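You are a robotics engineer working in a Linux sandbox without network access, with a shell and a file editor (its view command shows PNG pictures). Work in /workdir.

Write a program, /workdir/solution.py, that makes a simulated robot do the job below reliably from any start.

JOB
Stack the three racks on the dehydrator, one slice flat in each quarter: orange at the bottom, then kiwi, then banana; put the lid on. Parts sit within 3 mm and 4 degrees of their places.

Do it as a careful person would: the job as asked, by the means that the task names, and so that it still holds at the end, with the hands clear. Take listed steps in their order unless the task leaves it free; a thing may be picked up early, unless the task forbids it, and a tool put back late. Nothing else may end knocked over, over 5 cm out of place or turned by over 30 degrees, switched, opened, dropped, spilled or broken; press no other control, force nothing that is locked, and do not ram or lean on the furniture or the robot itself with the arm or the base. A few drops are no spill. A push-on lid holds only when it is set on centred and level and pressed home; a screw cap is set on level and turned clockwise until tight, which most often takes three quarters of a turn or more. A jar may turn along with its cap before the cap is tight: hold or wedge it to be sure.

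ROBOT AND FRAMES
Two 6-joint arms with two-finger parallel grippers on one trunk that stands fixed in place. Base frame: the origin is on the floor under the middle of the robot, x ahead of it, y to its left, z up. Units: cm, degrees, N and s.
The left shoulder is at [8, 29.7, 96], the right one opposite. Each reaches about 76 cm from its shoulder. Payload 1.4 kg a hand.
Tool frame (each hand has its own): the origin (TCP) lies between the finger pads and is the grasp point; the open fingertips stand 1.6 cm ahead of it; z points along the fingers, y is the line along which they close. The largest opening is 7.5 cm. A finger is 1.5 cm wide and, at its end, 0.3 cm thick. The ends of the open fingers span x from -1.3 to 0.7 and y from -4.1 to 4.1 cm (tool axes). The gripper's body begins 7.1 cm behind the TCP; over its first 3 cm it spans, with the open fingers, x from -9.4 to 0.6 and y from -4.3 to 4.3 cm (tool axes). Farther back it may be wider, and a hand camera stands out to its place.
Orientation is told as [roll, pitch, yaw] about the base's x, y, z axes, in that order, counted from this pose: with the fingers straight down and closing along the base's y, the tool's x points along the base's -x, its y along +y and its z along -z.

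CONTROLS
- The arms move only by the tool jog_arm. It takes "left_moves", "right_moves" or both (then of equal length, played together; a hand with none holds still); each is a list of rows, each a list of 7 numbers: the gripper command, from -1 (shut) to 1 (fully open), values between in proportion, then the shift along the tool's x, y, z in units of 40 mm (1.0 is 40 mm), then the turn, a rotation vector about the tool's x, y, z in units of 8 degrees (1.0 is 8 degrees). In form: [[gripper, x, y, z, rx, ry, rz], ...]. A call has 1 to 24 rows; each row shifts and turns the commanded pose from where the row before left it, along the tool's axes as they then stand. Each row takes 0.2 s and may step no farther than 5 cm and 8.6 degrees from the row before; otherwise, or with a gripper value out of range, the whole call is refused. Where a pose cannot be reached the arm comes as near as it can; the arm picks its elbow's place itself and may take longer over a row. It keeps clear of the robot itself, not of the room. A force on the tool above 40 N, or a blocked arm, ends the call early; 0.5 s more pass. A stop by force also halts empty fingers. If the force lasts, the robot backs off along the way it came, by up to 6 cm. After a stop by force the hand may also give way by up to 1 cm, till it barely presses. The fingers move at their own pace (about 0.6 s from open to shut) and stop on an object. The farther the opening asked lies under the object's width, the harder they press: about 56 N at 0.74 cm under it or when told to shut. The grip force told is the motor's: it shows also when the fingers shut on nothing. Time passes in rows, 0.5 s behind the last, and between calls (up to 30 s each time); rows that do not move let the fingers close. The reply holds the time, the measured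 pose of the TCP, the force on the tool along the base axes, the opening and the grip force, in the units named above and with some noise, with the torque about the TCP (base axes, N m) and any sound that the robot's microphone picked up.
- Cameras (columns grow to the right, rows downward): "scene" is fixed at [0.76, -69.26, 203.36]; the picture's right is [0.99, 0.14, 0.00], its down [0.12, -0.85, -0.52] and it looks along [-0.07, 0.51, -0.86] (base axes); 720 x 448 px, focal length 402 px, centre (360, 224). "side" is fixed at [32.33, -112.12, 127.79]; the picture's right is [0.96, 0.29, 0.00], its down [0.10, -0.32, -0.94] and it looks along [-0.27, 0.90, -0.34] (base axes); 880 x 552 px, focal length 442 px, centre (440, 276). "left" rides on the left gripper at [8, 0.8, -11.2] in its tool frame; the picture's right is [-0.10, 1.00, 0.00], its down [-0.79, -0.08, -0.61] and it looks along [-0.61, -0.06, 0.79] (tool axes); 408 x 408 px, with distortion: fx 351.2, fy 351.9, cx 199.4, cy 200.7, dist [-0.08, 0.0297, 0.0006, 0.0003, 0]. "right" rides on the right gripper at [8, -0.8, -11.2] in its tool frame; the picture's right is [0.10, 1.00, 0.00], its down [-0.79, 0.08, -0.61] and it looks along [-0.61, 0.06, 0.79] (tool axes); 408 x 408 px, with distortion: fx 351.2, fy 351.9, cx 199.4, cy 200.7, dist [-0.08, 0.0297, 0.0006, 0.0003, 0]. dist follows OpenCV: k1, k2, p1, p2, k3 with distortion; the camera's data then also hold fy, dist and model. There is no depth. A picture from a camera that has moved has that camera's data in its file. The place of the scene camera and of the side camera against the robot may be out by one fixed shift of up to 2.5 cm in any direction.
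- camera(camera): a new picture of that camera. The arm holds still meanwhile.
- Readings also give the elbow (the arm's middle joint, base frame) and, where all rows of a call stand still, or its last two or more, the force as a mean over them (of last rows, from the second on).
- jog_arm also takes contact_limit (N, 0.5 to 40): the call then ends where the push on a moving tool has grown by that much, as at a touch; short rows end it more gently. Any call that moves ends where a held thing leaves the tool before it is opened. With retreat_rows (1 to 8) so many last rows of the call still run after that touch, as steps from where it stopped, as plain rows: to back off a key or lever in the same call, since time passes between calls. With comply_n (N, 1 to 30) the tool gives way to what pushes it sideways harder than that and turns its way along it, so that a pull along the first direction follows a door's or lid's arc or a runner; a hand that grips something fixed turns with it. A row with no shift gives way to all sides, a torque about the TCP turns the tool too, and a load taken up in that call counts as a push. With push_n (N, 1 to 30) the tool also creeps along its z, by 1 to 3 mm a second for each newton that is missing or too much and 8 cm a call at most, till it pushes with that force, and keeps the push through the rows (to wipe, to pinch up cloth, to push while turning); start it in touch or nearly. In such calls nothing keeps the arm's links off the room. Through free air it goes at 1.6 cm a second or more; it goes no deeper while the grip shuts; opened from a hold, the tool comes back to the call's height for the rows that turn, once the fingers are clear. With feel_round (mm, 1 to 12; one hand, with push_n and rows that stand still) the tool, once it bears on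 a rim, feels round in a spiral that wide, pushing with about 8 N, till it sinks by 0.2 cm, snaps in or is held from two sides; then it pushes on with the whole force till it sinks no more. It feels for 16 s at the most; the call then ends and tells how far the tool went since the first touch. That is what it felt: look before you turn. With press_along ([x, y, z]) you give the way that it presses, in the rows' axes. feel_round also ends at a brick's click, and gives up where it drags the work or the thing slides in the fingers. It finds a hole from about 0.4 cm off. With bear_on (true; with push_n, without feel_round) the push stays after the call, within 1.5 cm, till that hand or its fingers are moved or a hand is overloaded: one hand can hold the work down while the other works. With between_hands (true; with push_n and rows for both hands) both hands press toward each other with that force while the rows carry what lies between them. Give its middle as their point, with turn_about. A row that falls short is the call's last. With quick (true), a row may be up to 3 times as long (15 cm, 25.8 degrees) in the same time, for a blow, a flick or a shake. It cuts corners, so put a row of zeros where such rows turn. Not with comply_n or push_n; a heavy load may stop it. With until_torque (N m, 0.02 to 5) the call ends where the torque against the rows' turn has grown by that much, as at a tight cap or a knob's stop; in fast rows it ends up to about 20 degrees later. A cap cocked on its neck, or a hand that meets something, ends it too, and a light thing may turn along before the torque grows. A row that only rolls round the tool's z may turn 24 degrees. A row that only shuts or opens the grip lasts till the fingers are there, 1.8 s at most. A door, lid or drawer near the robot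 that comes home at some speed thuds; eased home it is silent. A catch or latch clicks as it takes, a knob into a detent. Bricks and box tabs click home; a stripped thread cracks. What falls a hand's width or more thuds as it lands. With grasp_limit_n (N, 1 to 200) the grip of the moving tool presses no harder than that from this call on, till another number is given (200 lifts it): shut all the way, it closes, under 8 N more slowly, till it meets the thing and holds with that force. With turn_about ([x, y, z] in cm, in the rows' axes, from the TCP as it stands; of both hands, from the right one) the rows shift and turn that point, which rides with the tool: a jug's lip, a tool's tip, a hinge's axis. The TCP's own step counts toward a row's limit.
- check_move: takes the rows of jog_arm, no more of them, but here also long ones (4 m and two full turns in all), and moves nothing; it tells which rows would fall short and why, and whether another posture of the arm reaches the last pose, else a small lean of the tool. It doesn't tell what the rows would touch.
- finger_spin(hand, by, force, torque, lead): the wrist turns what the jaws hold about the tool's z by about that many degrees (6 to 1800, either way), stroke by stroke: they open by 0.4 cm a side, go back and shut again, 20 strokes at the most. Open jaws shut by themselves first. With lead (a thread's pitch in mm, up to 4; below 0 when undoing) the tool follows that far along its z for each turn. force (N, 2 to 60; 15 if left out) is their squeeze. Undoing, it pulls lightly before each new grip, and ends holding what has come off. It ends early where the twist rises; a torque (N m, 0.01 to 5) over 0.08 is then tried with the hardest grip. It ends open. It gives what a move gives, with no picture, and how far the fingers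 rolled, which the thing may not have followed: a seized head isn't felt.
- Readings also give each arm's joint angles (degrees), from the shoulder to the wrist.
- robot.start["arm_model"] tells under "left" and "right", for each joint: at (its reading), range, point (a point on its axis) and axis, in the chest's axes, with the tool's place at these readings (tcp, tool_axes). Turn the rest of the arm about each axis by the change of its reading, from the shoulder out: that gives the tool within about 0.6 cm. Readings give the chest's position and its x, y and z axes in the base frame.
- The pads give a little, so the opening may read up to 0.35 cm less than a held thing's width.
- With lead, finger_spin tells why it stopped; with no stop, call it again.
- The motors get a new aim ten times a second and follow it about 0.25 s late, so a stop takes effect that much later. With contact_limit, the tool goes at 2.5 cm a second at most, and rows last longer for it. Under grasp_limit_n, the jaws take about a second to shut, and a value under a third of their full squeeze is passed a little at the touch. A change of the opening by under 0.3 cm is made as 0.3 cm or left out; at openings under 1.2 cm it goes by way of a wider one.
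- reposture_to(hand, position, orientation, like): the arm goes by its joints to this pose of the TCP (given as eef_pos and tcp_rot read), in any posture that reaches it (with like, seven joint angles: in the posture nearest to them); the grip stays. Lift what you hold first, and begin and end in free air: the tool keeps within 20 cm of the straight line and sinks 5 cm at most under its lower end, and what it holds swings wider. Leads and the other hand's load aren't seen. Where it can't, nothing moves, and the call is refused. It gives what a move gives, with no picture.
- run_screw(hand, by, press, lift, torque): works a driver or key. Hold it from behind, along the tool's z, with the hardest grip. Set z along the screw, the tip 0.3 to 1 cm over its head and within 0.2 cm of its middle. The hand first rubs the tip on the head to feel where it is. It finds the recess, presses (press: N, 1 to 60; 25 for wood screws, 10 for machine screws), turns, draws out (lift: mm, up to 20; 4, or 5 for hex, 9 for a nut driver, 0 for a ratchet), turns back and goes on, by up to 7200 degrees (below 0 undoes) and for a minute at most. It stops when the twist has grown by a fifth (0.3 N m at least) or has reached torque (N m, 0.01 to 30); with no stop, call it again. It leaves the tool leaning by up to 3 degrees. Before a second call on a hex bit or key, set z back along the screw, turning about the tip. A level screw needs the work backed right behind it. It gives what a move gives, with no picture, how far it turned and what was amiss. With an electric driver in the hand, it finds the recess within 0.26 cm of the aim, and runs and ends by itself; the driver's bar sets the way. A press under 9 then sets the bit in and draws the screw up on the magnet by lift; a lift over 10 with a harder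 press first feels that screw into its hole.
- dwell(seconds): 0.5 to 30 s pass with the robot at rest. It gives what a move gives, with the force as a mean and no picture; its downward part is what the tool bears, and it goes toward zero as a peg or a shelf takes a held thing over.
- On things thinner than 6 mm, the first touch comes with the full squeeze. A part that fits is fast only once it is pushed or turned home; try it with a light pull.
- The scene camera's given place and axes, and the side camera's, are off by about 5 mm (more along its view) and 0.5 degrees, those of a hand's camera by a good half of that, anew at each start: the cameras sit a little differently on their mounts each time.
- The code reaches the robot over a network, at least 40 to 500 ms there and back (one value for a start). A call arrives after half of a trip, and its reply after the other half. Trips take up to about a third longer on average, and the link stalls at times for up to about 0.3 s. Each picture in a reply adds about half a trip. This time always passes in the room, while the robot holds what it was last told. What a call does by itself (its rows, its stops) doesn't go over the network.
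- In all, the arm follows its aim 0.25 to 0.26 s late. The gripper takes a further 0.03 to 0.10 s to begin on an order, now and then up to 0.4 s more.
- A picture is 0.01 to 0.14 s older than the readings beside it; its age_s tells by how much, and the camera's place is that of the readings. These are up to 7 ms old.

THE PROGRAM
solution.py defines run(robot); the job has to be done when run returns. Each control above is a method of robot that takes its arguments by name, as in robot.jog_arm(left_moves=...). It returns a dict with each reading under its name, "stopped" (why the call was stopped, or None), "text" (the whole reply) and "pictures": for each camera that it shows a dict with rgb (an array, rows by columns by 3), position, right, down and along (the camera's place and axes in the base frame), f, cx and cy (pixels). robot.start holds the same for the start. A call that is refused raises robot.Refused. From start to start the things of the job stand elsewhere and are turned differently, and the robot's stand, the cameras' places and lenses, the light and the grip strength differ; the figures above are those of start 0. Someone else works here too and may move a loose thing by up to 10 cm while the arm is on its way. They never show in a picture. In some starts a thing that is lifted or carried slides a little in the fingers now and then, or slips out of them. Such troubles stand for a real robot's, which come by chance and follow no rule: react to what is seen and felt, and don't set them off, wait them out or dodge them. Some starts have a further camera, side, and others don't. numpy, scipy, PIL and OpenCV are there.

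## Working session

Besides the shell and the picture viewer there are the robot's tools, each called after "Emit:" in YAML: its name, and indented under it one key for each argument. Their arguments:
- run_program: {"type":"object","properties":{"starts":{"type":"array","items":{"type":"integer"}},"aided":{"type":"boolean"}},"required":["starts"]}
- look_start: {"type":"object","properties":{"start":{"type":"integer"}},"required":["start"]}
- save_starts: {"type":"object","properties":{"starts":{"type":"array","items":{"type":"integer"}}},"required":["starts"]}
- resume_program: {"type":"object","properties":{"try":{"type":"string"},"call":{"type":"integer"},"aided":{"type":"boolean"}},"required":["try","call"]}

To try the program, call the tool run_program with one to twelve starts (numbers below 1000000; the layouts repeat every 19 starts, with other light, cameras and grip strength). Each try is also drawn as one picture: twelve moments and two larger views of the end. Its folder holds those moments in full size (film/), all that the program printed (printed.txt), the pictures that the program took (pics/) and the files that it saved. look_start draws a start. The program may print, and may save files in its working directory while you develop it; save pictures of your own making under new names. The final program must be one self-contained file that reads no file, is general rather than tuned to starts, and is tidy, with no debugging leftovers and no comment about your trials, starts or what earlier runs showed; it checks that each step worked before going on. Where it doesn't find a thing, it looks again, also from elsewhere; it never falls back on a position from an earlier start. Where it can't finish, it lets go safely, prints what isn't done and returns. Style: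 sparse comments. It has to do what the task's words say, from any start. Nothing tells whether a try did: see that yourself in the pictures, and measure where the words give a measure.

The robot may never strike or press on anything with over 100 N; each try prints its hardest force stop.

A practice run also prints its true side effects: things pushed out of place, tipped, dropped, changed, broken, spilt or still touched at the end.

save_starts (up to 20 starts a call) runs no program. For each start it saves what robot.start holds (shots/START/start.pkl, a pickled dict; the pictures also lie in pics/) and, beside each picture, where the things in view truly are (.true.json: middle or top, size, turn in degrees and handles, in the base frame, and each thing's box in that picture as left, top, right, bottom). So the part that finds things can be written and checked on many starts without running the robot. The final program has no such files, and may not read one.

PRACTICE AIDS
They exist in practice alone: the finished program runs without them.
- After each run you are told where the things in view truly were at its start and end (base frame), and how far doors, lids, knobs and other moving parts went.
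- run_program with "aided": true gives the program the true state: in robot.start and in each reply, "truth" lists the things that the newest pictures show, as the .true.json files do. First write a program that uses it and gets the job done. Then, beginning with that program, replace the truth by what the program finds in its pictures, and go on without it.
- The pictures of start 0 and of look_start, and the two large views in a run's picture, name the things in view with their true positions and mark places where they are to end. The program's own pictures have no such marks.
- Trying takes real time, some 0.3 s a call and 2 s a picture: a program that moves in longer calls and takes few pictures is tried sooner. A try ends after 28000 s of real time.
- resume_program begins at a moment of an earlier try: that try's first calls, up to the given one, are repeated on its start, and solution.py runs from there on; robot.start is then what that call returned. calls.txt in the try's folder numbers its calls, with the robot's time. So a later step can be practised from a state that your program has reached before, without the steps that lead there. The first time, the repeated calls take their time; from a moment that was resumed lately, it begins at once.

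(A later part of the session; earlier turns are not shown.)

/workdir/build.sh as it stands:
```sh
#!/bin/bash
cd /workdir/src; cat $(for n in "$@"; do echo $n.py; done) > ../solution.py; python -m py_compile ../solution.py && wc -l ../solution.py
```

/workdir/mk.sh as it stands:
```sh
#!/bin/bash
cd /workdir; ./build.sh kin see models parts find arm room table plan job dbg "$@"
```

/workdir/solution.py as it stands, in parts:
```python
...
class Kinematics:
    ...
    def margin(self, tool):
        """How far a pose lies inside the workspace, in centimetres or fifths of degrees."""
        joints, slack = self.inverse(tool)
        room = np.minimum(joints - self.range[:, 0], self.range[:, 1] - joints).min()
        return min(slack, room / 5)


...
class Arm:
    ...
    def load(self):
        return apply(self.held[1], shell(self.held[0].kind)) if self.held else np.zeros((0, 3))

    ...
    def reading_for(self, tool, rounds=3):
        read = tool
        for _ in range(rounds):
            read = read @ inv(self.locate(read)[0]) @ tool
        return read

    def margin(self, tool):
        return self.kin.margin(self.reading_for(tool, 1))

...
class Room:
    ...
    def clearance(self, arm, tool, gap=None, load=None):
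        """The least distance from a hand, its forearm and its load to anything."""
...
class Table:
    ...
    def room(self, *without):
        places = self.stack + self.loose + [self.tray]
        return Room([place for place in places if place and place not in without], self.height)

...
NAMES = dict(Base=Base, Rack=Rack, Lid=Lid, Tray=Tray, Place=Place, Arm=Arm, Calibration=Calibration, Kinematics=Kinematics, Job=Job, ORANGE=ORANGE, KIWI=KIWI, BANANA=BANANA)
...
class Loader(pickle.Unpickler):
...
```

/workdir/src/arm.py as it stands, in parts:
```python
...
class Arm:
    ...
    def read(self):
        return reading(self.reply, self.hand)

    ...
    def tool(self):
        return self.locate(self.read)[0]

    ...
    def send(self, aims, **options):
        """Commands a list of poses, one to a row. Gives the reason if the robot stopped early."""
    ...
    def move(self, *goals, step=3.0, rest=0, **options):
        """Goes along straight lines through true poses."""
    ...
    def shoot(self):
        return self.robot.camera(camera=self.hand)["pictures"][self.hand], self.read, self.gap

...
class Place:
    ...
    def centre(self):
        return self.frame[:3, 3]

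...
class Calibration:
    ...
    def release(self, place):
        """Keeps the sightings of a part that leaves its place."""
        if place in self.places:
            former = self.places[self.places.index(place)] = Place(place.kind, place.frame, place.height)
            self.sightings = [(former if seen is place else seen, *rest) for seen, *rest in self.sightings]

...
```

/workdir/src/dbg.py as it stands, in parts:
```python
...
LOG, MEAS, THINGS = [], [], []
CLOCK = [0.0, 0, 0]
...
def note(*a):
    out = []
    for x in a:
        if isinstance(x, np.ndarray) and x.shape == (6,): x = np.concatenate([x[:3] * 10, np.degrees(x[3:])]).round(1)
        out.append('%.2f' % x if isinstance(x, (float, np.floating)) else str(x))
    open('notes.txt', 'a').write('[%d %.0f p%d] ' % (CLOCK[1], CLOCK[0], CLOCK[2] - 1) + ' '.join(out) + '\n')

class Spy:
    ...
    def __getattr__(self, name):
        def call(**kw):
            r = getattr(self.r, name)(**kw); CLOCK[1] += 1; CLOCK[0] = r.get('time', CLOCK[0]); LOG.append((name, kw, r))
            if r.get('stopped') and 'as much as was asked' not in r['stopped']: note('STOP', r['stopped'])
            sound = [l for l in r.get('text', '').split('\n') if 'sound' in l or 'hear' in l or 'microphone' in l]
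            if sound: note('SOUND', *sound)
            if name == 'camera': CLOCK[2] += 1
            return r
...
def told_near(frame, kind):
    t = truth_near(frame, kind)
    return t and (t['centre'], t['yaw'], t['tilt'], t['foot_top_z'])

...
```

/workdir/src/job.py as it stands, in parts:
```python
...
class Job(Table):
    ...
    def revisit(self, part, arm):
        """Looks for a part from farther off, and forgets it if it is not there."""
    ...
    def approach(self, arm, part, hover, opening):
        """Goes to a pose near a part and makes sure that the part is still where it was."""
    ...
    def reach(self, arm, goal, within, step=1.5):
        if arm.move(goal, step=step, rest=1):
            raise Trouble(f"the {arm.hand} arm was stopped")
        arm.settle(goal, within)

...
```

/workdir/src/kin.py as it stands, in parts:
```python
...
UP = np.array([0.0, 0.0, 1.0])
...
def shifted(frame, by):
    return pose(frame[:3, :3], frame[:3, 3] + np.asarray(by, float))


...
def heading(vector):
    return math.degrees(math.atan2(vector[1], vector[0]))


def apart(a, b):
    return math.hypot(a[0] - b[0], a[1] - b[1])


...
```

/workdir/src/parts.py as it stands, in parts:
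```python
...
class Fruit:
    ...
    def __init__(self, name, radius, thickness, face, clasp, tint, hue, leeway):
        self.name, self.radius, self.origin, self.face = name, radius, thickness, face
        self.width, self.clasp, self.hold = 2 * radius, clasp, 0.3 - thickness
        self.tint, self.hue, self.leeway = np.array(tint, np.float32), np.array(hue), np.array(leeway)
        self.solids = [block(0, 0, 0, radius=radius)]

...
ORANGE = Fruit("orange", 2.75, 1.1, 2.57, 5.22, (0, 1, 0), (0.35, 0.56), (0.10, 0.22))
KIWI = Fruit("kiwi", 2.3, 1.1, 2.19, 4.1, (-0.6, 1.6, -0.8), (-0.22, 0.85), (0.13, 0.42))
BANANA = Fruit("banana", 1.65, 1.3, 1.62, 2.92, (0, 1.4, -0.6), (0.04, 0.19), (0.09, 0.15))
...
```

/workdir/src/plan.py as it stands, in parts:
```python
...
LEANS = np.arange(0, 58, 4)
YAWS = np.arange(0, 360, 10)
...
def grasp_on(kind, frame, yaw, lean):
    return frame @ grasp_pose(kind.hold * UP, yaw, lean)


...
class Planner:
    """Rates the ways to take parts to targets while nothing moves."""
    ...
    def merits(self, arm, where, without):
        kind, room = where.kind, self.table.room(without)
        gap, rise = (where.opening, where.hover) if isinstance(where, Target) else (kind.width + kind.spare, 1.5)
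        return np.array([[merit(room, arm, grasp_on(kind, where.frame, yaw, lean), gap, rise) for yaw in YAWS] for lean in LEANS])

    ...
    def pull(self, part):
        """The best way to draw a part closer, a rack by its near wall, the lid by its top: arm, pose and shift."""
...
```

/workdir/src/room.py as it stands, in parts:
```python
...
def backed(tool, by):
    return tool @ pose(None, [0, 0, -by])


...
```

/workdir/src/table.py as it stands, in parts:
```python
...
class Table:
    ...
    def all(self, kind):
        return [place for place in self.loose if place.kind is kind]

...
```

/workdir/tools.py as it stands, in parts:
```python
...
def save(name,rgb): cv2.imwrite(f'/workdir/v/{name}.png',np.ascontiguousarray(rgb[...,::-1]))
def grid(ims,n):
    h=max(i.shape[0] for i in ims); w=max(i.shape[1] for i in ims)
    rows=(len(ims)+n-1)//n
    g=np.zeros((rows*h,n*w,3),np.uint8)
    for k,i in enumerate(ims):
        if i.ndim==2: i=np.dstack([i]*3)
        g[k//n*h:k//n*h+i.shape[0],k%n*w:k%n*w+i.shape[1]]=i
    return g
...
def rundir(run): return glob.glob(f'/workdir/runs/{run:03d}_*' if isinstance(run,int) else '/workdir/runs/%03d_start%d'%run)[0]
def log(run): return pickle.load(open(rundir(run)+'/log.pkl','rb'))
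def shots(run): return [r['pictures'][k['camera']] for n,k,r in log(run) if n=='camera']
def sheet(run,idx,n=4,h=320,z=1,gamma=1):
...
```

Emit:
run_program:
  starts: [1,18]
  aided: true

```text
start 1: the program ran to its end; ended at 1273 s after 556 calls; force stops 0; side effects: dry banana1 broken; picture: runs/011_start1/film.png
truly, at the start (base frame, cm): dehydrator base middle [50.6, 27.7, 78.2], turned -89.0 degrees; drying rack middle [48.6, 51.5, 76.0], turned -94.0 degrees; orange slice middle [56.1, 9.2, 75.0], turned 87.0 degrees; orange slice middle [55.8, 1.8, 75.0], turned 137.0 degrees; orange slice middle [55.4, -5.6, 75.0], turned -173.0 degrees; orange slice middle [55.0, -13.0, 75.0], turned -123.0 degrees; drying rack middle [72.8, 58.5, 76.0], turned -177.0 degrees; kiwi slice middle [49.1, 9.6, 75.0], turned 87.0 degrees; kiwi slice middle [48.8, 2.2, 75.0], turned 137.0 degrees; kiwi slice middle [48.4, -5.2, 75.0], turned -173.0 degrees; kiwi slice middle [48.0, -12.6, 75.0], turned -123.0 degrees; drying rack middle [49.1, 74.2, 76.0], turned -15.0 degrees; banana slice middle [43.2, 9.9, 75.1], turned 87.0 degrees; banana slice middle [42.8, 2.5, 75.1], turned 137.0 degrees; banana slice middle [42.4, -4.9, 75.1], turned -173.0 degrees; banana slice middle [42.0, -12.3, 75.1], turned -123.0 degrees
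truly, at the end (base frame, cm): dehydrator base middle [50.6, 27.7, 78.2], turned -89.0 degrees; drying rack middle [50.7, 27.7, 83.8], turned -90.0 degrees; orange slice middle [56.1, 9.2, 75.0], turned 87.0 degrees; orange slice middle [55.8, 1.8, 75.0], turned 137.0 degrees; orange slice middle [55.4, -5.6, 75.0], turned -173.0 degrees; orange slice middle [55.0, -12.9, 75.0], turned -123.0 degrees; drying rack middle [72.8, 58.5, 76.0], turned -177.0 degrees; kiwi slice middle [49.2, 9.6, 75.0], turned 87.0 degrees; kiwi slice middle [48.8, 2.2, 75.0], turned 137.0 degrees; kiwi slice middle [48.4, -5.2, 75.0], turned -173.0 degrees; kiwi slice middle [48.0, -12.6, 75.0], turned -123.0 degrees; drying rack middle [49.1, 74.2, 76.0], turned -15.0 degrees; banana slice middle [43.2, 9.9, 75.1], turned 87.0 degrees; banana slice middle [55.0, 32.1, 82.8], turned -178.0 degrees; banana slice middle [46.3, 32.0, 82.8], turned -127.0 degrees; banana slice middle [54.8, 23.3, 82.8], turned -82.0 degrees
gave up too many tries failed

start 18: the program ran to its end; ended at 595 s after 290 calls; force stops 0; side effects: dry banana1 broken; picture: runs/011_start18/film.png
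truly, at the start (base frame, cm): dehydrator base middle [53.6, 16.9, 78.2], turned -93.0 degrees; drying rack middle [52.0, 42.2, 76.0], turned -86.0 degrees; orange slice middle [58.5, 1.6, 75.0], turned 87.0 degrees; orange slice middle [58.1, -5.7, 75.0], turned 137.0 degrees; orange slice middle [57.6, -13.1, 75.0], turned -173.0 degrees; orange slice middle [57.2, -20.5, 75.0], turned -123.0 degrees; drying rack middle [73.9, 40.2, 76.0], turned 175.0 degrees; kiwi slice middle [51.5, 2.1, 75.0], turned 87.0 degrees; kiwi slice middle [51.1, -5.3, 75.0], turned 137.0 degrees; kiwi slice middle [50.6, -12.7, 75.0], turned -173.0 degrees; kiwi slice middle [50.2, -20.1, 75.0], turned -123.0 degrees; drying rack middle [52.4, 64.5, 76.0], turned 176.0 degrees; banana slice middle [45.5, 2.4, 75.1], turned 87.0 degrees; banana slice middle [45.1, -5.0, 75.1], turned 137.0 degrees; banana slice middle [44.7, -12.4, 75.1], turned -173.0 degrees; banana slice middle [44.2, -19.7, 75.1], turned -123.0 degrees
truly, at the end (base frame, cm): dehydrator base middle [53.6, 16.9, 78.2], turned -93.0 degrees; drying rack middle [53.7, 17.0, 83.8], turned 177.0 degrees; orange slice middle [58.9, 1.9, 75.0], turned 86.0 degrees; orange slice middle [58.4, -5.5, 75.0], turned 136.0 degrees; orange slice middle [57.8, -12.8, 75.0], turned -174.0 degrees; orange slice middle [57.2, -20.2, 75.0], turned -124.0 degrees; drying rack middle [73.9, 40.2, 76.0], turned 175.0 degrees; kiwi slice middle [51.9, 2.4, 75.0], turned 86.0 degrees; kiwi slice middle [51.3, -5.0, 75.0], turned 136.0 degrees; kiwi slice middle [50.8, -12.3, 75.0], turned -174.0 degrees; kiwi slice middle [50.3, -19.7, 75.0], turned -124.0 degrees; drying rack middle [52.4, 64.5, 76.0], turned 176.0 degrees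; banana slice middle [45.8, 2.7, 75.1], turned 85.0 degrees; banana slice middle [48.9, 13.0, 82.8], turned 151.0 degrees; banana slice middle [44.8, -11.9, 75.1], turned -174.0 degrees; banana slice middle [44.3, -19.3, 75.1], turned -124.0 degrees
gave up too many tries failed
```

```bash
cd /workdir; grep -v " ck$" runs/011_start18/notes.txt | cut -c1-170 | sed -n '14,90p'
```

```text
[41 66 p18] base right 0.91 164 [-0.3  0.9  1.3  0.  -0.1 -0. ]
[41 66 p18] mount right 0.89 [-0.01 -0.26 -0.12]
[53 82 p24] found lid 0.67 1.00 61 [ 74.87 -12.7   75.37] 0.10
[53 82 p24] tray [51.15 -9.01 74.  ] 86.67 (31.335233688354492, 22.44011688232422)
[53 82 p24] lid [ 74.85 -12.67  75.45] -6.65 [80.98971017718297, 70.99975576554363]
[53 82 p24] PULL [ 74.85 -12.67  75.45] [-6.15 -8.51  0.  ] 44.00
[58 122 p25] pressed [0.74 0.16 0.86] [-0.38, -0.27, 3.2]
[59 127 p25] pulled [-6.3  -8.46 -0.42] [2.0, 0.4, -0.9]
[62 130 p26] lid moved [ 0.26  0.12 -0.03] -6.31 [81.15008452895907, 71.280207926533]
[66 142 p27] MOVE rack left 7.21 lean 16 [51.5  42.69 74.5 ] to [53.1  16.96 82.3 ] True
[68 146 p28] seen rack [ 0.6 -0.2  0.3 -0.  -0.2  0. ] err[-7.  4.  1.] t0
[72 152 p28] at grasp [ 0.7 -0.4 -0.5 -0.   0.2  0.2] lag [ 1.3 -0.6  1.9 -0.   0.   0.1] F [0.3, -0.4, 0.5]
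[73 154 p28] grip 2.51 26.90
[76 161 p29] load 0.67 379 [ 0.3  0.6 -1.2 -0.  -0.5 -0.2] err[-6.  1.  2.] t1
[78 165 p29] lower [-0.9 -0.2 -0.2  0.  -0.1  0. ] 0.04 F [4.1, -0.8, 4.0]
[82 171 p30] sits [0.02 0.09 0.03] [-0.09  0.09  0.15 -0.02] ([53.7, 17.0, 83.8], 177.0, 0, [81.8, 85.8]) ([53.6, 16.9, 78.2], -93.0, 0, [74.0, 82.5])
[82 171 p30] MOVE banana left 7.88 lean 12 [44.86  2.58 75.95] to [48.79 21.97 83.65] True
[84 177 p31] seen banana [ 0.   0.  -0.3  0.2  0.1  0. ] err[-5.  1.  1.] t0
[86 181 p31] at grasp [-0.5 -0.4 -0.1  0.1  0.   0.2] lag [0. 0. 0. 0. 0. 0.] F [1.0, 0.4, 1.7]
[87 184 p31] STOP stopped in row 3 (left hand): the held thing left the tool; the commanded pose is now the measured one
[87 184 p31] grip 2.91 0.00
[89 186 p31] TROUBLE the fingers missed the banana
[90 187 p31] MOVE banana left 7.88 lean 12 [44.98  2.5  75.95] to [48.79 21.97 83.65] True
[92 193 p32] forget banana [44.98  2.5  75.95]
[92 193 p32] unseen banana
[94 196 p33] TROUBLE the banana is gone from its place
[121 234 p46] MOVE banana left 7.84 lean 16 [44.76 -4.4  75.95] to [48.34 13.22 83.65] True
[123 257 p47] seen banana [0.  0.  1.5 0.2 0.1 0. ] err[-5.  1.  3.] t0
[126 262 p47] at grasp [-0.8  0.2  0.  -0.1  0.1  0.1] lag [-0.8  0.8  0.4  0.  -0.2 -0.2] F [-0.3, -2.0, 4.0]
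[127 264 p47] STOP stopped in row 3 (left hand): the held thing left the tool; the commanded pose is now the measured one
[127 264 p47] grip 2.70 4.70
[130 269 p48] load none err[-5.  0.  6.] t1
[130 269 p48] rack 0.97 476 [ 1.6  0.7  1.8  0.2 -0.2 -0.3]
[136 277 p48] at put [ 0.7  0.   2.  -0.1 -0.1 -0.3] F [-0.2, -1.0, -0.2] ([48.9, 13.0, 82.9], 151.0, 1, [82.2, 83.6])
[139 280 p49] forget banana [45.01  3.24 75.95]
[139 280 p49] laid [-1.07  0.33  0.  ] true (array([4.58, 4.25]), 0, 0.4)
[159 305 p59] MOVE banana left 7.54 lean 12 [44.91  3.12 75.92] to [48.78 21.88 83.62] True
[161 327 p60] forget banana [44.91  3.12 75.92]
[161 327 p60] unseen banana
[163 331 p61] TROUBLE the banana is gone from its place
[190 369 p74] MOVE banana left 7.67 lean 12 [45.    3.21 75.92] to [48.78 21.88 83.62] True
[192 391 p75] forget banana [45.    3.21 75.92]
[192 391 p75] unseen banana
[194 395 p76] TROUBLE the banana is gone from its place
[221 433 p89] MOVE banana left 7.67 lean 12 [45.02  3.21 75.92] to [48.78 21.88 83.62] True
[223 455 p90] forget banana [45.02  3.21 75.92]
[223 455 p90] unseen banana
[225 459 p91] TROUBLE the banana is gone from its place
[252 497 p104] MOVE banana left 7.67 lean 12 [44.97  3.24 75.92] to [48.78 21.88 83.62] True
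[254 518 p105] forget banana [44.97  3.24 75.92]
[254 518 p105] unseen banana
[256 522 p106] TROUBLE the banana is gone from its place
[283 561 p119] MOVE banana left 7.67 lean 12 [45.01  3.19 75.92] to [48.78 21.88 83.62] True
[285 582 p120] forget banana [45.01  3.19 75.92]
[285 582 p120] unseen banana
[287 586 p121] TROUBLE the banana is gone from its place
[288 588 p121] GAVE UP too many tries failed
```

```bash
cd /workdir && grep -v " ck$" runs/011_start1/notes.txt | cut -c1-170 | sed -n '14,110p' | grep -v "at grasp\|^.* rack 0\.\|at put"
```

```text
[39 70 p17] base right 0.99 186 [-0.2  1.5  0.7  0.2 -0.   0.1]
[39 70 p17] mount right 0.86 [0.09 0.23 0.03]
[51 88 p23] found lid 0.52 1.00 65 [77.57 -9.96 75.26] 0.09
[51 88 p23] tray [48.23 -1.32 73.91] 87.43 (31.608537673950195, 22.426795959472656)
[51 88 p23] lid [77.59 -9.93 75.36] -5.94 [81.95723757620654, 74.3437736900951]
[51 88 p23] PULL [77.59 -9.93 75.36] [-12.23 -12.52   0.  ] 50.00
[56 128 p24] pressed [0.62 0.18 0.82] [-2.03, -0.61, 3.26]
[57 136 p24] pulled [-12.42 -12.52  -0.41] [0.6, 0.4, -0.9]
[64 146 p27] lid moved [-11.37 -11.6    0.18] -6.45 [79.23961528518036, 60.80386834853412]
[68 157 p28] MOVE rack left 7.48 lean 12 [47.24 51.98 74.52] to [49.39 27.92 82.32] True
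[70 162 p29] seen rack [ 1.  -2.2 -1.3 -1.2 -0.1 -0.1] err[-16.   5.   2.] t0
[74 170 p29] grip 2.48 27.60
[77 176 p30] load 0.69 384 [ 0.6 -0.5 -0.2 -1.  -0.7  0. ] err[-14.   5.   3.] t0
[79 180 p30] lower [-0.6 -1.   1.8 -0.2 -0.6  0.1] -0.17 F [-2.0, 0.7, 1.5]
[83 186 p31] sits [ 0.13 -0.43 -0.08] [ 0.02 -0.31 -0.19  0.14] ([50.7, 27.7, 83.8], -90.0, 0, [81.8, 85.8]) ([50.6, 27.7, 78.2], -89.0, 0, [74.0, 82.5])
[83 186 p31] MOVE banana left 7.97 lean 12 [41.09  3.03 76.23] to [44.44 23.34 83.93] True
[85 194 p32] seen banana [ 0.   0.  -0.6  0.1  0.1 -0. ] err[-15.   3.   4.] t0
[88 200 p32] STOP stopped in row 3 (left hand): the held thing left the tool; the commanded pose is now the measured one
[88 200 p32] grip 2.80 3.10
[91 206 p33] load none err[-17.   3.   3.] t0
[100 217 p34] laid [0.15 0.01 0.  ] true (array([ 4.4, -4.5]), 0, 0.4)
[100 217 p34] MOVE banana left 7.95 lean 12 [41.65 10.24 76.29] to [53.17 32.44 83.99] True
[102 224 p35] seen banana [ 0.   0.  -0.9  0.1  0.2 -0. ] err[-16.   3.   4.] t0
[105 230 p35] STOP stopped in row 3 (left hand): the held thing left the tool; the commanded pose is now the measured one
[105 230 p35] grip 2.88 0.10
[107 233 p35] TROUBLE the fingers missed the banana
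[107 233 p35] MOVE banana left 7.95 lean 12 [41.62 10.19 76.29] to [53.17 32.44 83.99] True
[109 237 p36] forget banana [41.62 10.19 76.29]
[109 237 p36] unseen banana
[111 239 p37] TROUBLE the banana is gone from its place
[195 433 p75] MOVE banana left 7.92 lean 12 [40.91 -4.81 76.29] to [44.41 32.36 83.99] True
[199 458 p76] seen banana [ 0.   0.  -0.3  0.1  0.2  0. ] err[-14.   2.   5.] t0
[202 464 p76] grip 2.96 2.30
[206 472 p77] load none err[-16.   3.   4.] t0
[215 483 p78] laid [-0.21 -1.65  0.  ] true (array([-4.2, -4.5]), 0, 0.4)
[284 637 p110] MOVE banana left 7.57 lean 24 [ 40.63 -12.35  76.38] to [53.16 23.68 84.08] True
[288 661 p111] seen banana [ 0.   0.   0.3  0.1 -0.   0. ] err[-14.   2.   6.] t0
[293 669 p111] STOP stopped in row 3 (left hand): the held thing left the tool; the commanded pose is now the measured one
[293 669 p111] grip 2.92 1.80
[296 676 p112] load none err[-16.   2.   5.] t0
[302 684 p113] laid [-2.25 -0.9   0.  ] true (array([4.4, 4.1]), 0, 0.4)
[371 838 p145] MOVE banana left 7.89 lean 12 [44.3  32.17 84.08] to [53.08 32.42 84.08] True
[374 856 p146] seen banana [ 2.1  0.5 -2.2 -0.   0.  -0.1] err[-17.   4.   4.] t0
[378 864 p146] STOP stopped in row 3 (left hand): the held thing left the tool; the commanded pose is now the measured one
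[378 864 p146] grip 2.72 4.30
[381 868 p147] TROUBLE the banana slipped out
[381 868 p147] lost banana [53.34 32.41 89.85]
[457 1034 p182] MOVE banana left 7.96 lean 12 [41.49  9.75 76.38] to [53.1  32.35 84.08] True
[461 1055 p183] forget banana [41.49  9.75 76.38]
[461 1055 p183] unseen banana
[463 1058 p184] TROUBLE the banana is gone from its place
[538 1226 p219] MOVE banana left 7.83 lean 16 [44.63 23.51 84.08] to [53.1  32.35 84.08] True
[541 1246 p220] seen banana [ 1.9  0.5 -1.8 -0.1  0.3  0. ] err[-16.   3.   4.] t0
[545 1254 p220] STOP stopped in row 3 (left hand): the held thing left the tool; the commanded pose is now the measured one
[545 1254 p220] grip 2.80 3.50
[548 1258 p221] load none err[-17.   2.   6.] t0
[555 1267 p222] laid [0.75 0.96 0.  ] true (array([-4.4,  4.3]), 0, 0.4)
[555 1267 p222] GAVE UP too many tries failed
```

```bash
cd /workdir && python -c "
from tools import *
a=shots((11,18)); b=shots((11,1))
ims=[]
for S,idx in ((a,[25,26,31,32,48,49]),(b,[24,27,33,36,77,147])):
    for i in idx:
        im=S[i]['rgb'][:300].copy(); cv2.putText(im,str(i),(5,20),0,.6,(255,0,0),2); ims.append(im)
save('g',grid(ims,4))
L=log((11,18))
for i in [86,87,88,126,127,128,129]:
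    n,k,r=L[i]; print(i,n,r.get('left_finger_gap'),r.get('left_grasp_force'),r.get('time'),r.get('stopped'),[(t['centre'],t['size'],[kk for kk in t if kk not in ('name','centre','size','yaw','tilt','foot_top_z','box')]) for t in r.get('truth',[]) if 'banana' in t['name']][:1])
L=log((11,1))
for i in [87,88,89,90,92,104,105,201,202,203,292,293,294,295,377,378,379,380]:
    n,k,r=L[i]; print(i,n,r.get('left_finger_gap'),r.get('left_grasp_force'),r.get('time'),r.get('stopped'))
"; ls -la --time-style=full-iso runs/011_start1 runs/011_start18 | grep "notes\|ck5[0-9].pkl\|solution\|log"
```

```text
86 jog_arm 4.54 0.0 181.2 None [([45.5, 2.4, 75.1], [3.3, 3.3, 1.3], [])]
87 jog_arm 2.91 0.0 183.8 stopped in row 3 (left hand): the held thing left the tool; the commanded pose is now the measured one [([45.5, 2.4, 75.1], [3.3, 3.3, 1.3], [])]
88 jog_arm 4.39 0.1 185.3 None [([45.8, 2.7, 75.1], [3.3, 3.3, 1.3], [])]
126 jog_arm 4.48 0.1 261.7 None [([45.8, 2.7, 75.1], [3.3, 3.3, 1.3], [])]
127 jog_arm 2.7 4.7 263.6 stopped in row 3 (left hand): the held thing left the tool; the commanded pose is now the measured one [([45.8, 2.7, 75.1], [3.3, 3.3, 1.3], [])]
128 jog_arm 2.93 2.6 265.3 None [([45.8, 2.7, 75.1], [3.3, 3.3, 1.3], [])]
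129 jog_arm 2.93 2.4 269.3 None [([45.8, 2.7, 75.1], [3.3, 3.3, 1.3], [])]
87 jog_arm 4.48 0.1 198.0 None
88 jog_arm 2.8 3.1 199.9 stopped in row 3 (left hand): the held thing left the tool; the commanded pose is now the measured one
89 jog_arm 2.8 3.0 201.1 None
90 jog_arm 2.8 3.4 205.5 None
92 jog_arm 2.8 3.6 207.2 None
104 jog_arm 4.4 0.0 227.9 None
105 jog_arm 2.88 0.1 230.0 stopped in row 3 (left hand): the held thing left the tool; the commanded pose is now the measured one
201 jog_arm 4.36 0.2 461.6 None
202 jog_arm 2.96 2.3 463.6 None
203 jog_arm 2.96 1.9 464.8 None
292 jog_arm 4.36 0.1 666.8 None
293 jog_arm 2.92 1.8 668.9 stopped in row 3 (left hand): the held thing left the tool; the commanded pose is now the measured one
294 jog_arm 2.92 2.6 670.1 None
295 jog_arm 2.92 2.0 675.9 None
377 jog_arm 4.48 0.1 861.8 None
378 jog_arm 2.72 4.3 863.9 stopped in row 3 (left hand): the held thing left the tool; the commanded pose is now the measured one
379 jog_arm 3.4 0.1 865.9 None
380 jog_arm 3.04 0.1 868.2 None
-rw-r--r--  1 agent agent     49576 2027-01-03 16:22:56.291315162 +0000 ck51.pkl
-rw-r--r--  1 agent agent 117013959 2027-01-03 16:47:12.214901319 +0000 log.pkl
-rw-r--r--  1 agent agent      6485 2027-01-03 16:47:07.445332914 +0000 notes.txt
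-rw-r--r--  1 agent agent     91354 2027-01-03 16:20:45.960330202 +0000 solution.py
-rw-r--r--  1 agent agent    49740 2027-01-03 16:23:01.842966454 +0000 ck53.pkl
-rw-r--r--  1 agent agent 65492988 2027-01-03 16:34:14.726936235 +0000 log.pkl
-rw-r--r--  1 agent agent     4810 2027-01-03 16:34:08.024597074 +0000 notes.txt
-rw-r--r--  1 agent agent    91354 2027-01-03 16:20:44.708151008 +0000 solution.py
```

View /workdir/v/g.png

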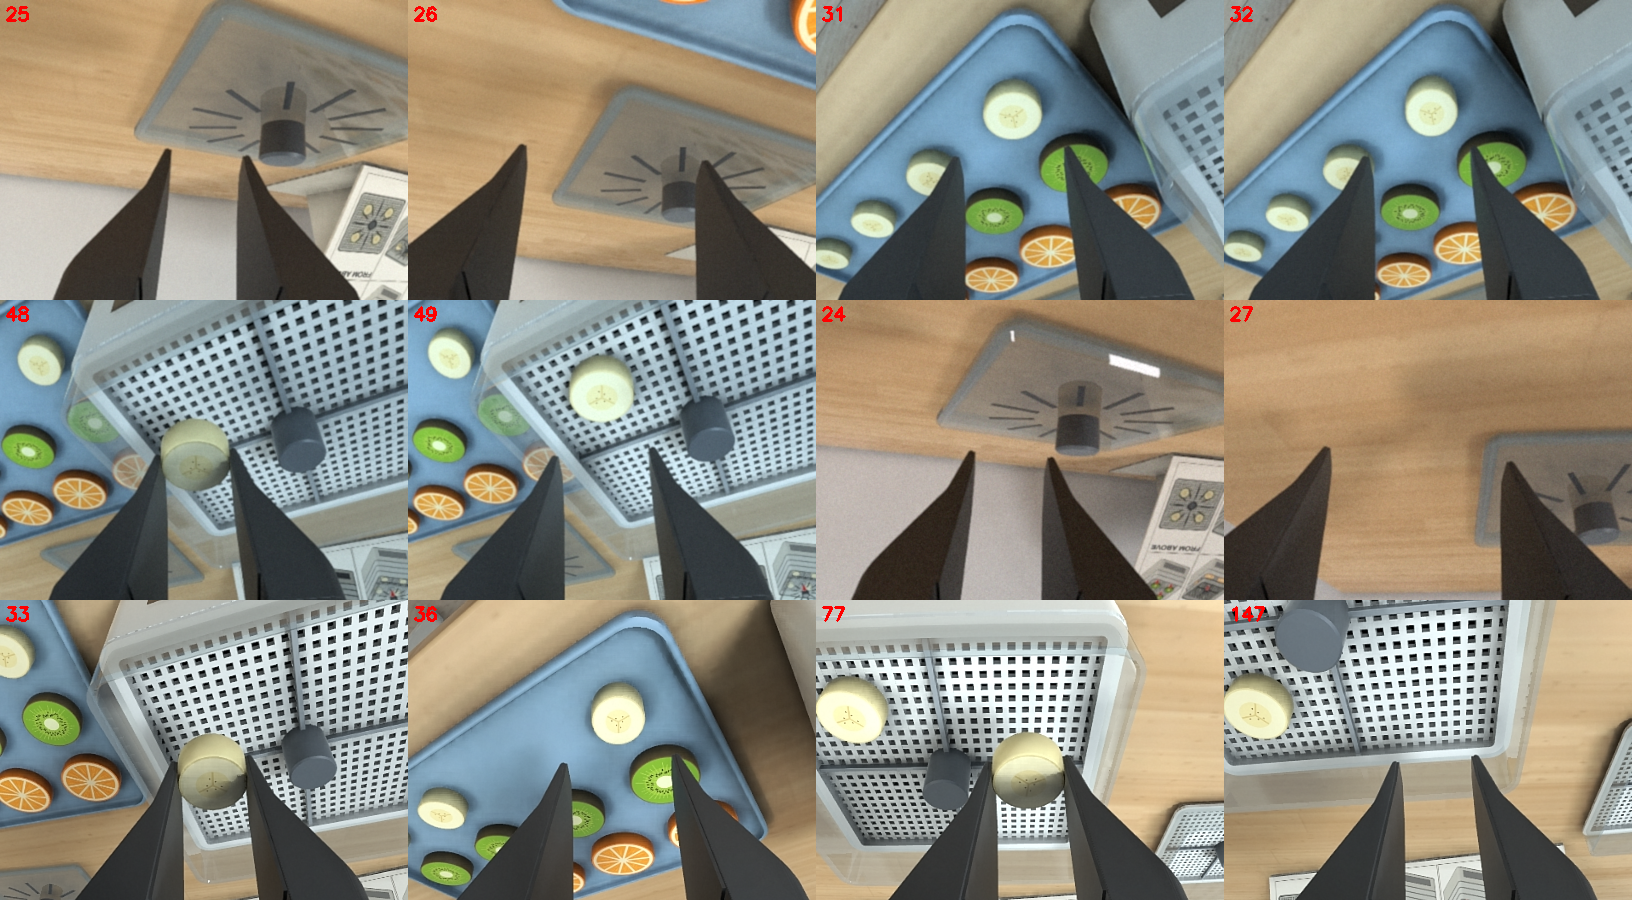

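```bash
cd /workdir && cat > src/exp7.py <<'E'

RESUME = '/workdir/runs/011_start18/ck53.pkl'
def EXP(job):
    arm = job.left
    def g(o, **k):
        arm.opening = o
        s = arm.send([arm.aim] * 2, **k)
        return '%.2f:%.2f/%.1f%s' % (o, arm.gap, arm.reply['left_grasp_force'], '!' if s else '')
    note('air', *[g(o) for o in (4.4, 3.7, 3.1, 3.7, 3.0, 3.3, 2.95, 7.5, 4.4, 3.05, 2.9, 2.7, 4.4)])
    for fruit, depths in ((BANANA, (3.15, 3.05, 3.0, 2.95, 3.05, 2.9, 3.05)), (KIWI, (4.35, 4.25, 4.15, 4.05, 4.25)), (ORANGE, (5.35, 5.28, 5.2, 5.35))):
        part = min(job.all(fruit), key=lambda p: apart(p.centre, arm.kin.foot))
        yaw = heading(part.centre - arm.kin.foot) - part.yaw; lean = {BANANA: 12, KIWI: 16, ORANGE: 28}[fruit]
        job.approach(arm, part, backed(grasp_on(fruit, part.frame, yaw, lean), 6), fruit.width + 1.1)
        goal = grasp_on(fruit, part.likely, yaw, lean)
        job.reach(arm, backed(goal, 1.8), 0.2); job.reach(arm, goal, 0.12, step=0.6)
        note('at', arm.reply['left_ft_force'], told_near(part.frame, fruit))
        for d in depths:
            note(fruit.name, g(fruit.width + 0.45), g(d), g(d), g(d), told_near(part.frame, fruit))
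        arm.shoot()
        note(g(fruit.width + 1.1))
        for k in range(6):
            arm.move(shifted(goal, -0.15 * k * UP), rest=3)
            note('down', k, arm.tool[2, 3] - goal[2, 3], arm.reply['left_mean force'])
        arm.move(backed(goal, 4))
    part = job.all(Lid)[0]
    _, arm, hook, shift = Planner(job).pull(part)
    job.approach(arm, part, shifted(backed(hook, 3), 2.5 * UP), 1.3)
    job.reach(arm, shifted(hook, 0.5 * UP), 0.2)
    for press in (0.6, 1.2, 1.8):
        arm.move(shifted(hook, -press * UP), step=0.4, rest=3)
        note("pressed", press, arm.tool[:3, 3] - hook[:3, 3], arm.reply[f"{arm.hand}_mean force"])
    for k in range(1, 5):
        arm.move(shifted(hook, -press * UP + shift * k / 4), step=0.6, rest=3)
        note("drag", arm.tool[:3, 3] - hook[:3, 3], arm.reply[f"{arm.hand}_mean force"])
    arm.move(shifted(arm.tool, 3 * UP))
    before = part.centre.copy(); job.calibration.release(part); part.sighting = None; part.frame = shifted(part.frame, shift * 0.6)
    job.revisit(part, arm)
    note("lid moved", part.centre - before, part.yaw, shift)
E
./mk.sh exp7
```

```text
1981 ../solution.py
```

Emit:
resume_program:
  try: "011_start18"
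  call: 53
  aided: true

```text
start 18: the program ran to its end; ended at 227 s after 105 calls; force stops 1, the hardest at 40 N; side effects: none; picture: runs/012_start18/film.png
truly, at the start (base frame, cm): dehydrator base middle [53.6, 16.9, 78.2], turned -93.0 degrees; drying rack middle [52.0, 42.2, 76.0], turned -86.0 degrees; orange slice middle [58.5, 1.6, 75.0], turned 87.0 degrees; orange slice middle [58.1, -5.7, 75.0], turned 137.0 degrees; orange slice middle [57.6, -13.1, 75.0], turned -173.0 degrees; orange slice middle [57.2, -20.5, 75.0], turned -123.0 degrees; drying rack middle [73.9, 40.2, 76.0], turned 175.0 degrees; kiwi slice middle [51.5, 2.1, 75.0], turned 87.0 degrees; kiwi slice middle [51.1, -5.3, 75.0], turned 137.0 degrees; kiwi slice middle [50.6, -12.7, 75.0], turned -173.0 degrees; kiwi slice middle [50.2, -20.1, 75.0], turned -123.0 degrees; drying rack middle [52.4, 64.5, 76.0], turned 176.0 degrees; banana slice middle [45.5, 2.4, 75.1], turned 87.0 degrees; banana slice middle [45.1, -5.0, 75.1], turned 137.0 degrees; banana slice middle [44.7, -12.4, 75.1], turned -173.0 degrees; banana slice middle [44.2, -19.7, 75.1], turned -123.0 degrees
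truly, at the end (base frame, cm): dehydrator base middle [53.6, 17.0, 78.2], turned -93.0 degrees; drying rack middle [52.0, 42.2, 76.0], turned -86.0 degrees; orange slice middle [58.5, 1.6, 75.0], turned 87.0 degrees; orange slice middle [58.0, -5.8, 75.0], turned 137.0 degrees; orange slice middle [57.6, -13.2, 75.0], turned -173.0 degrees; orange slice middle [57.2, -20.6, 75.0], turned -123.0 degrees; drying rack middle [73.9, 40.2, 76.0], turned 175.0 degrees; kiwi slice middle [51.7, 1.9, 75.0], turned 93.0 degrees; kiwi slice middle [51.0, -5.4, 75.0], turned 137.0 degrees; kiwi slice middle [50.6, -12.8, 75.0], turned -173.0 degrees; kiwi slice middle [50.2, -20.2, 75.0], turned -123.0 degrees; drying rack middle [52.4, 64.5, 76.0], turned 176.0 degrees; banana slice middle [45.6, 2.6, 75.1], turned 87.0 degrees; banana slice middle [45.1, -5.0, 75.1], turned 137.0 degrees; banana slice middle [44.6, -12.4, 75.1], turned -173.0 degrees; banana slice middle [44.2, -19.8, 75.1], turned -123.0 degrees
gave up the left arm was stopped
```

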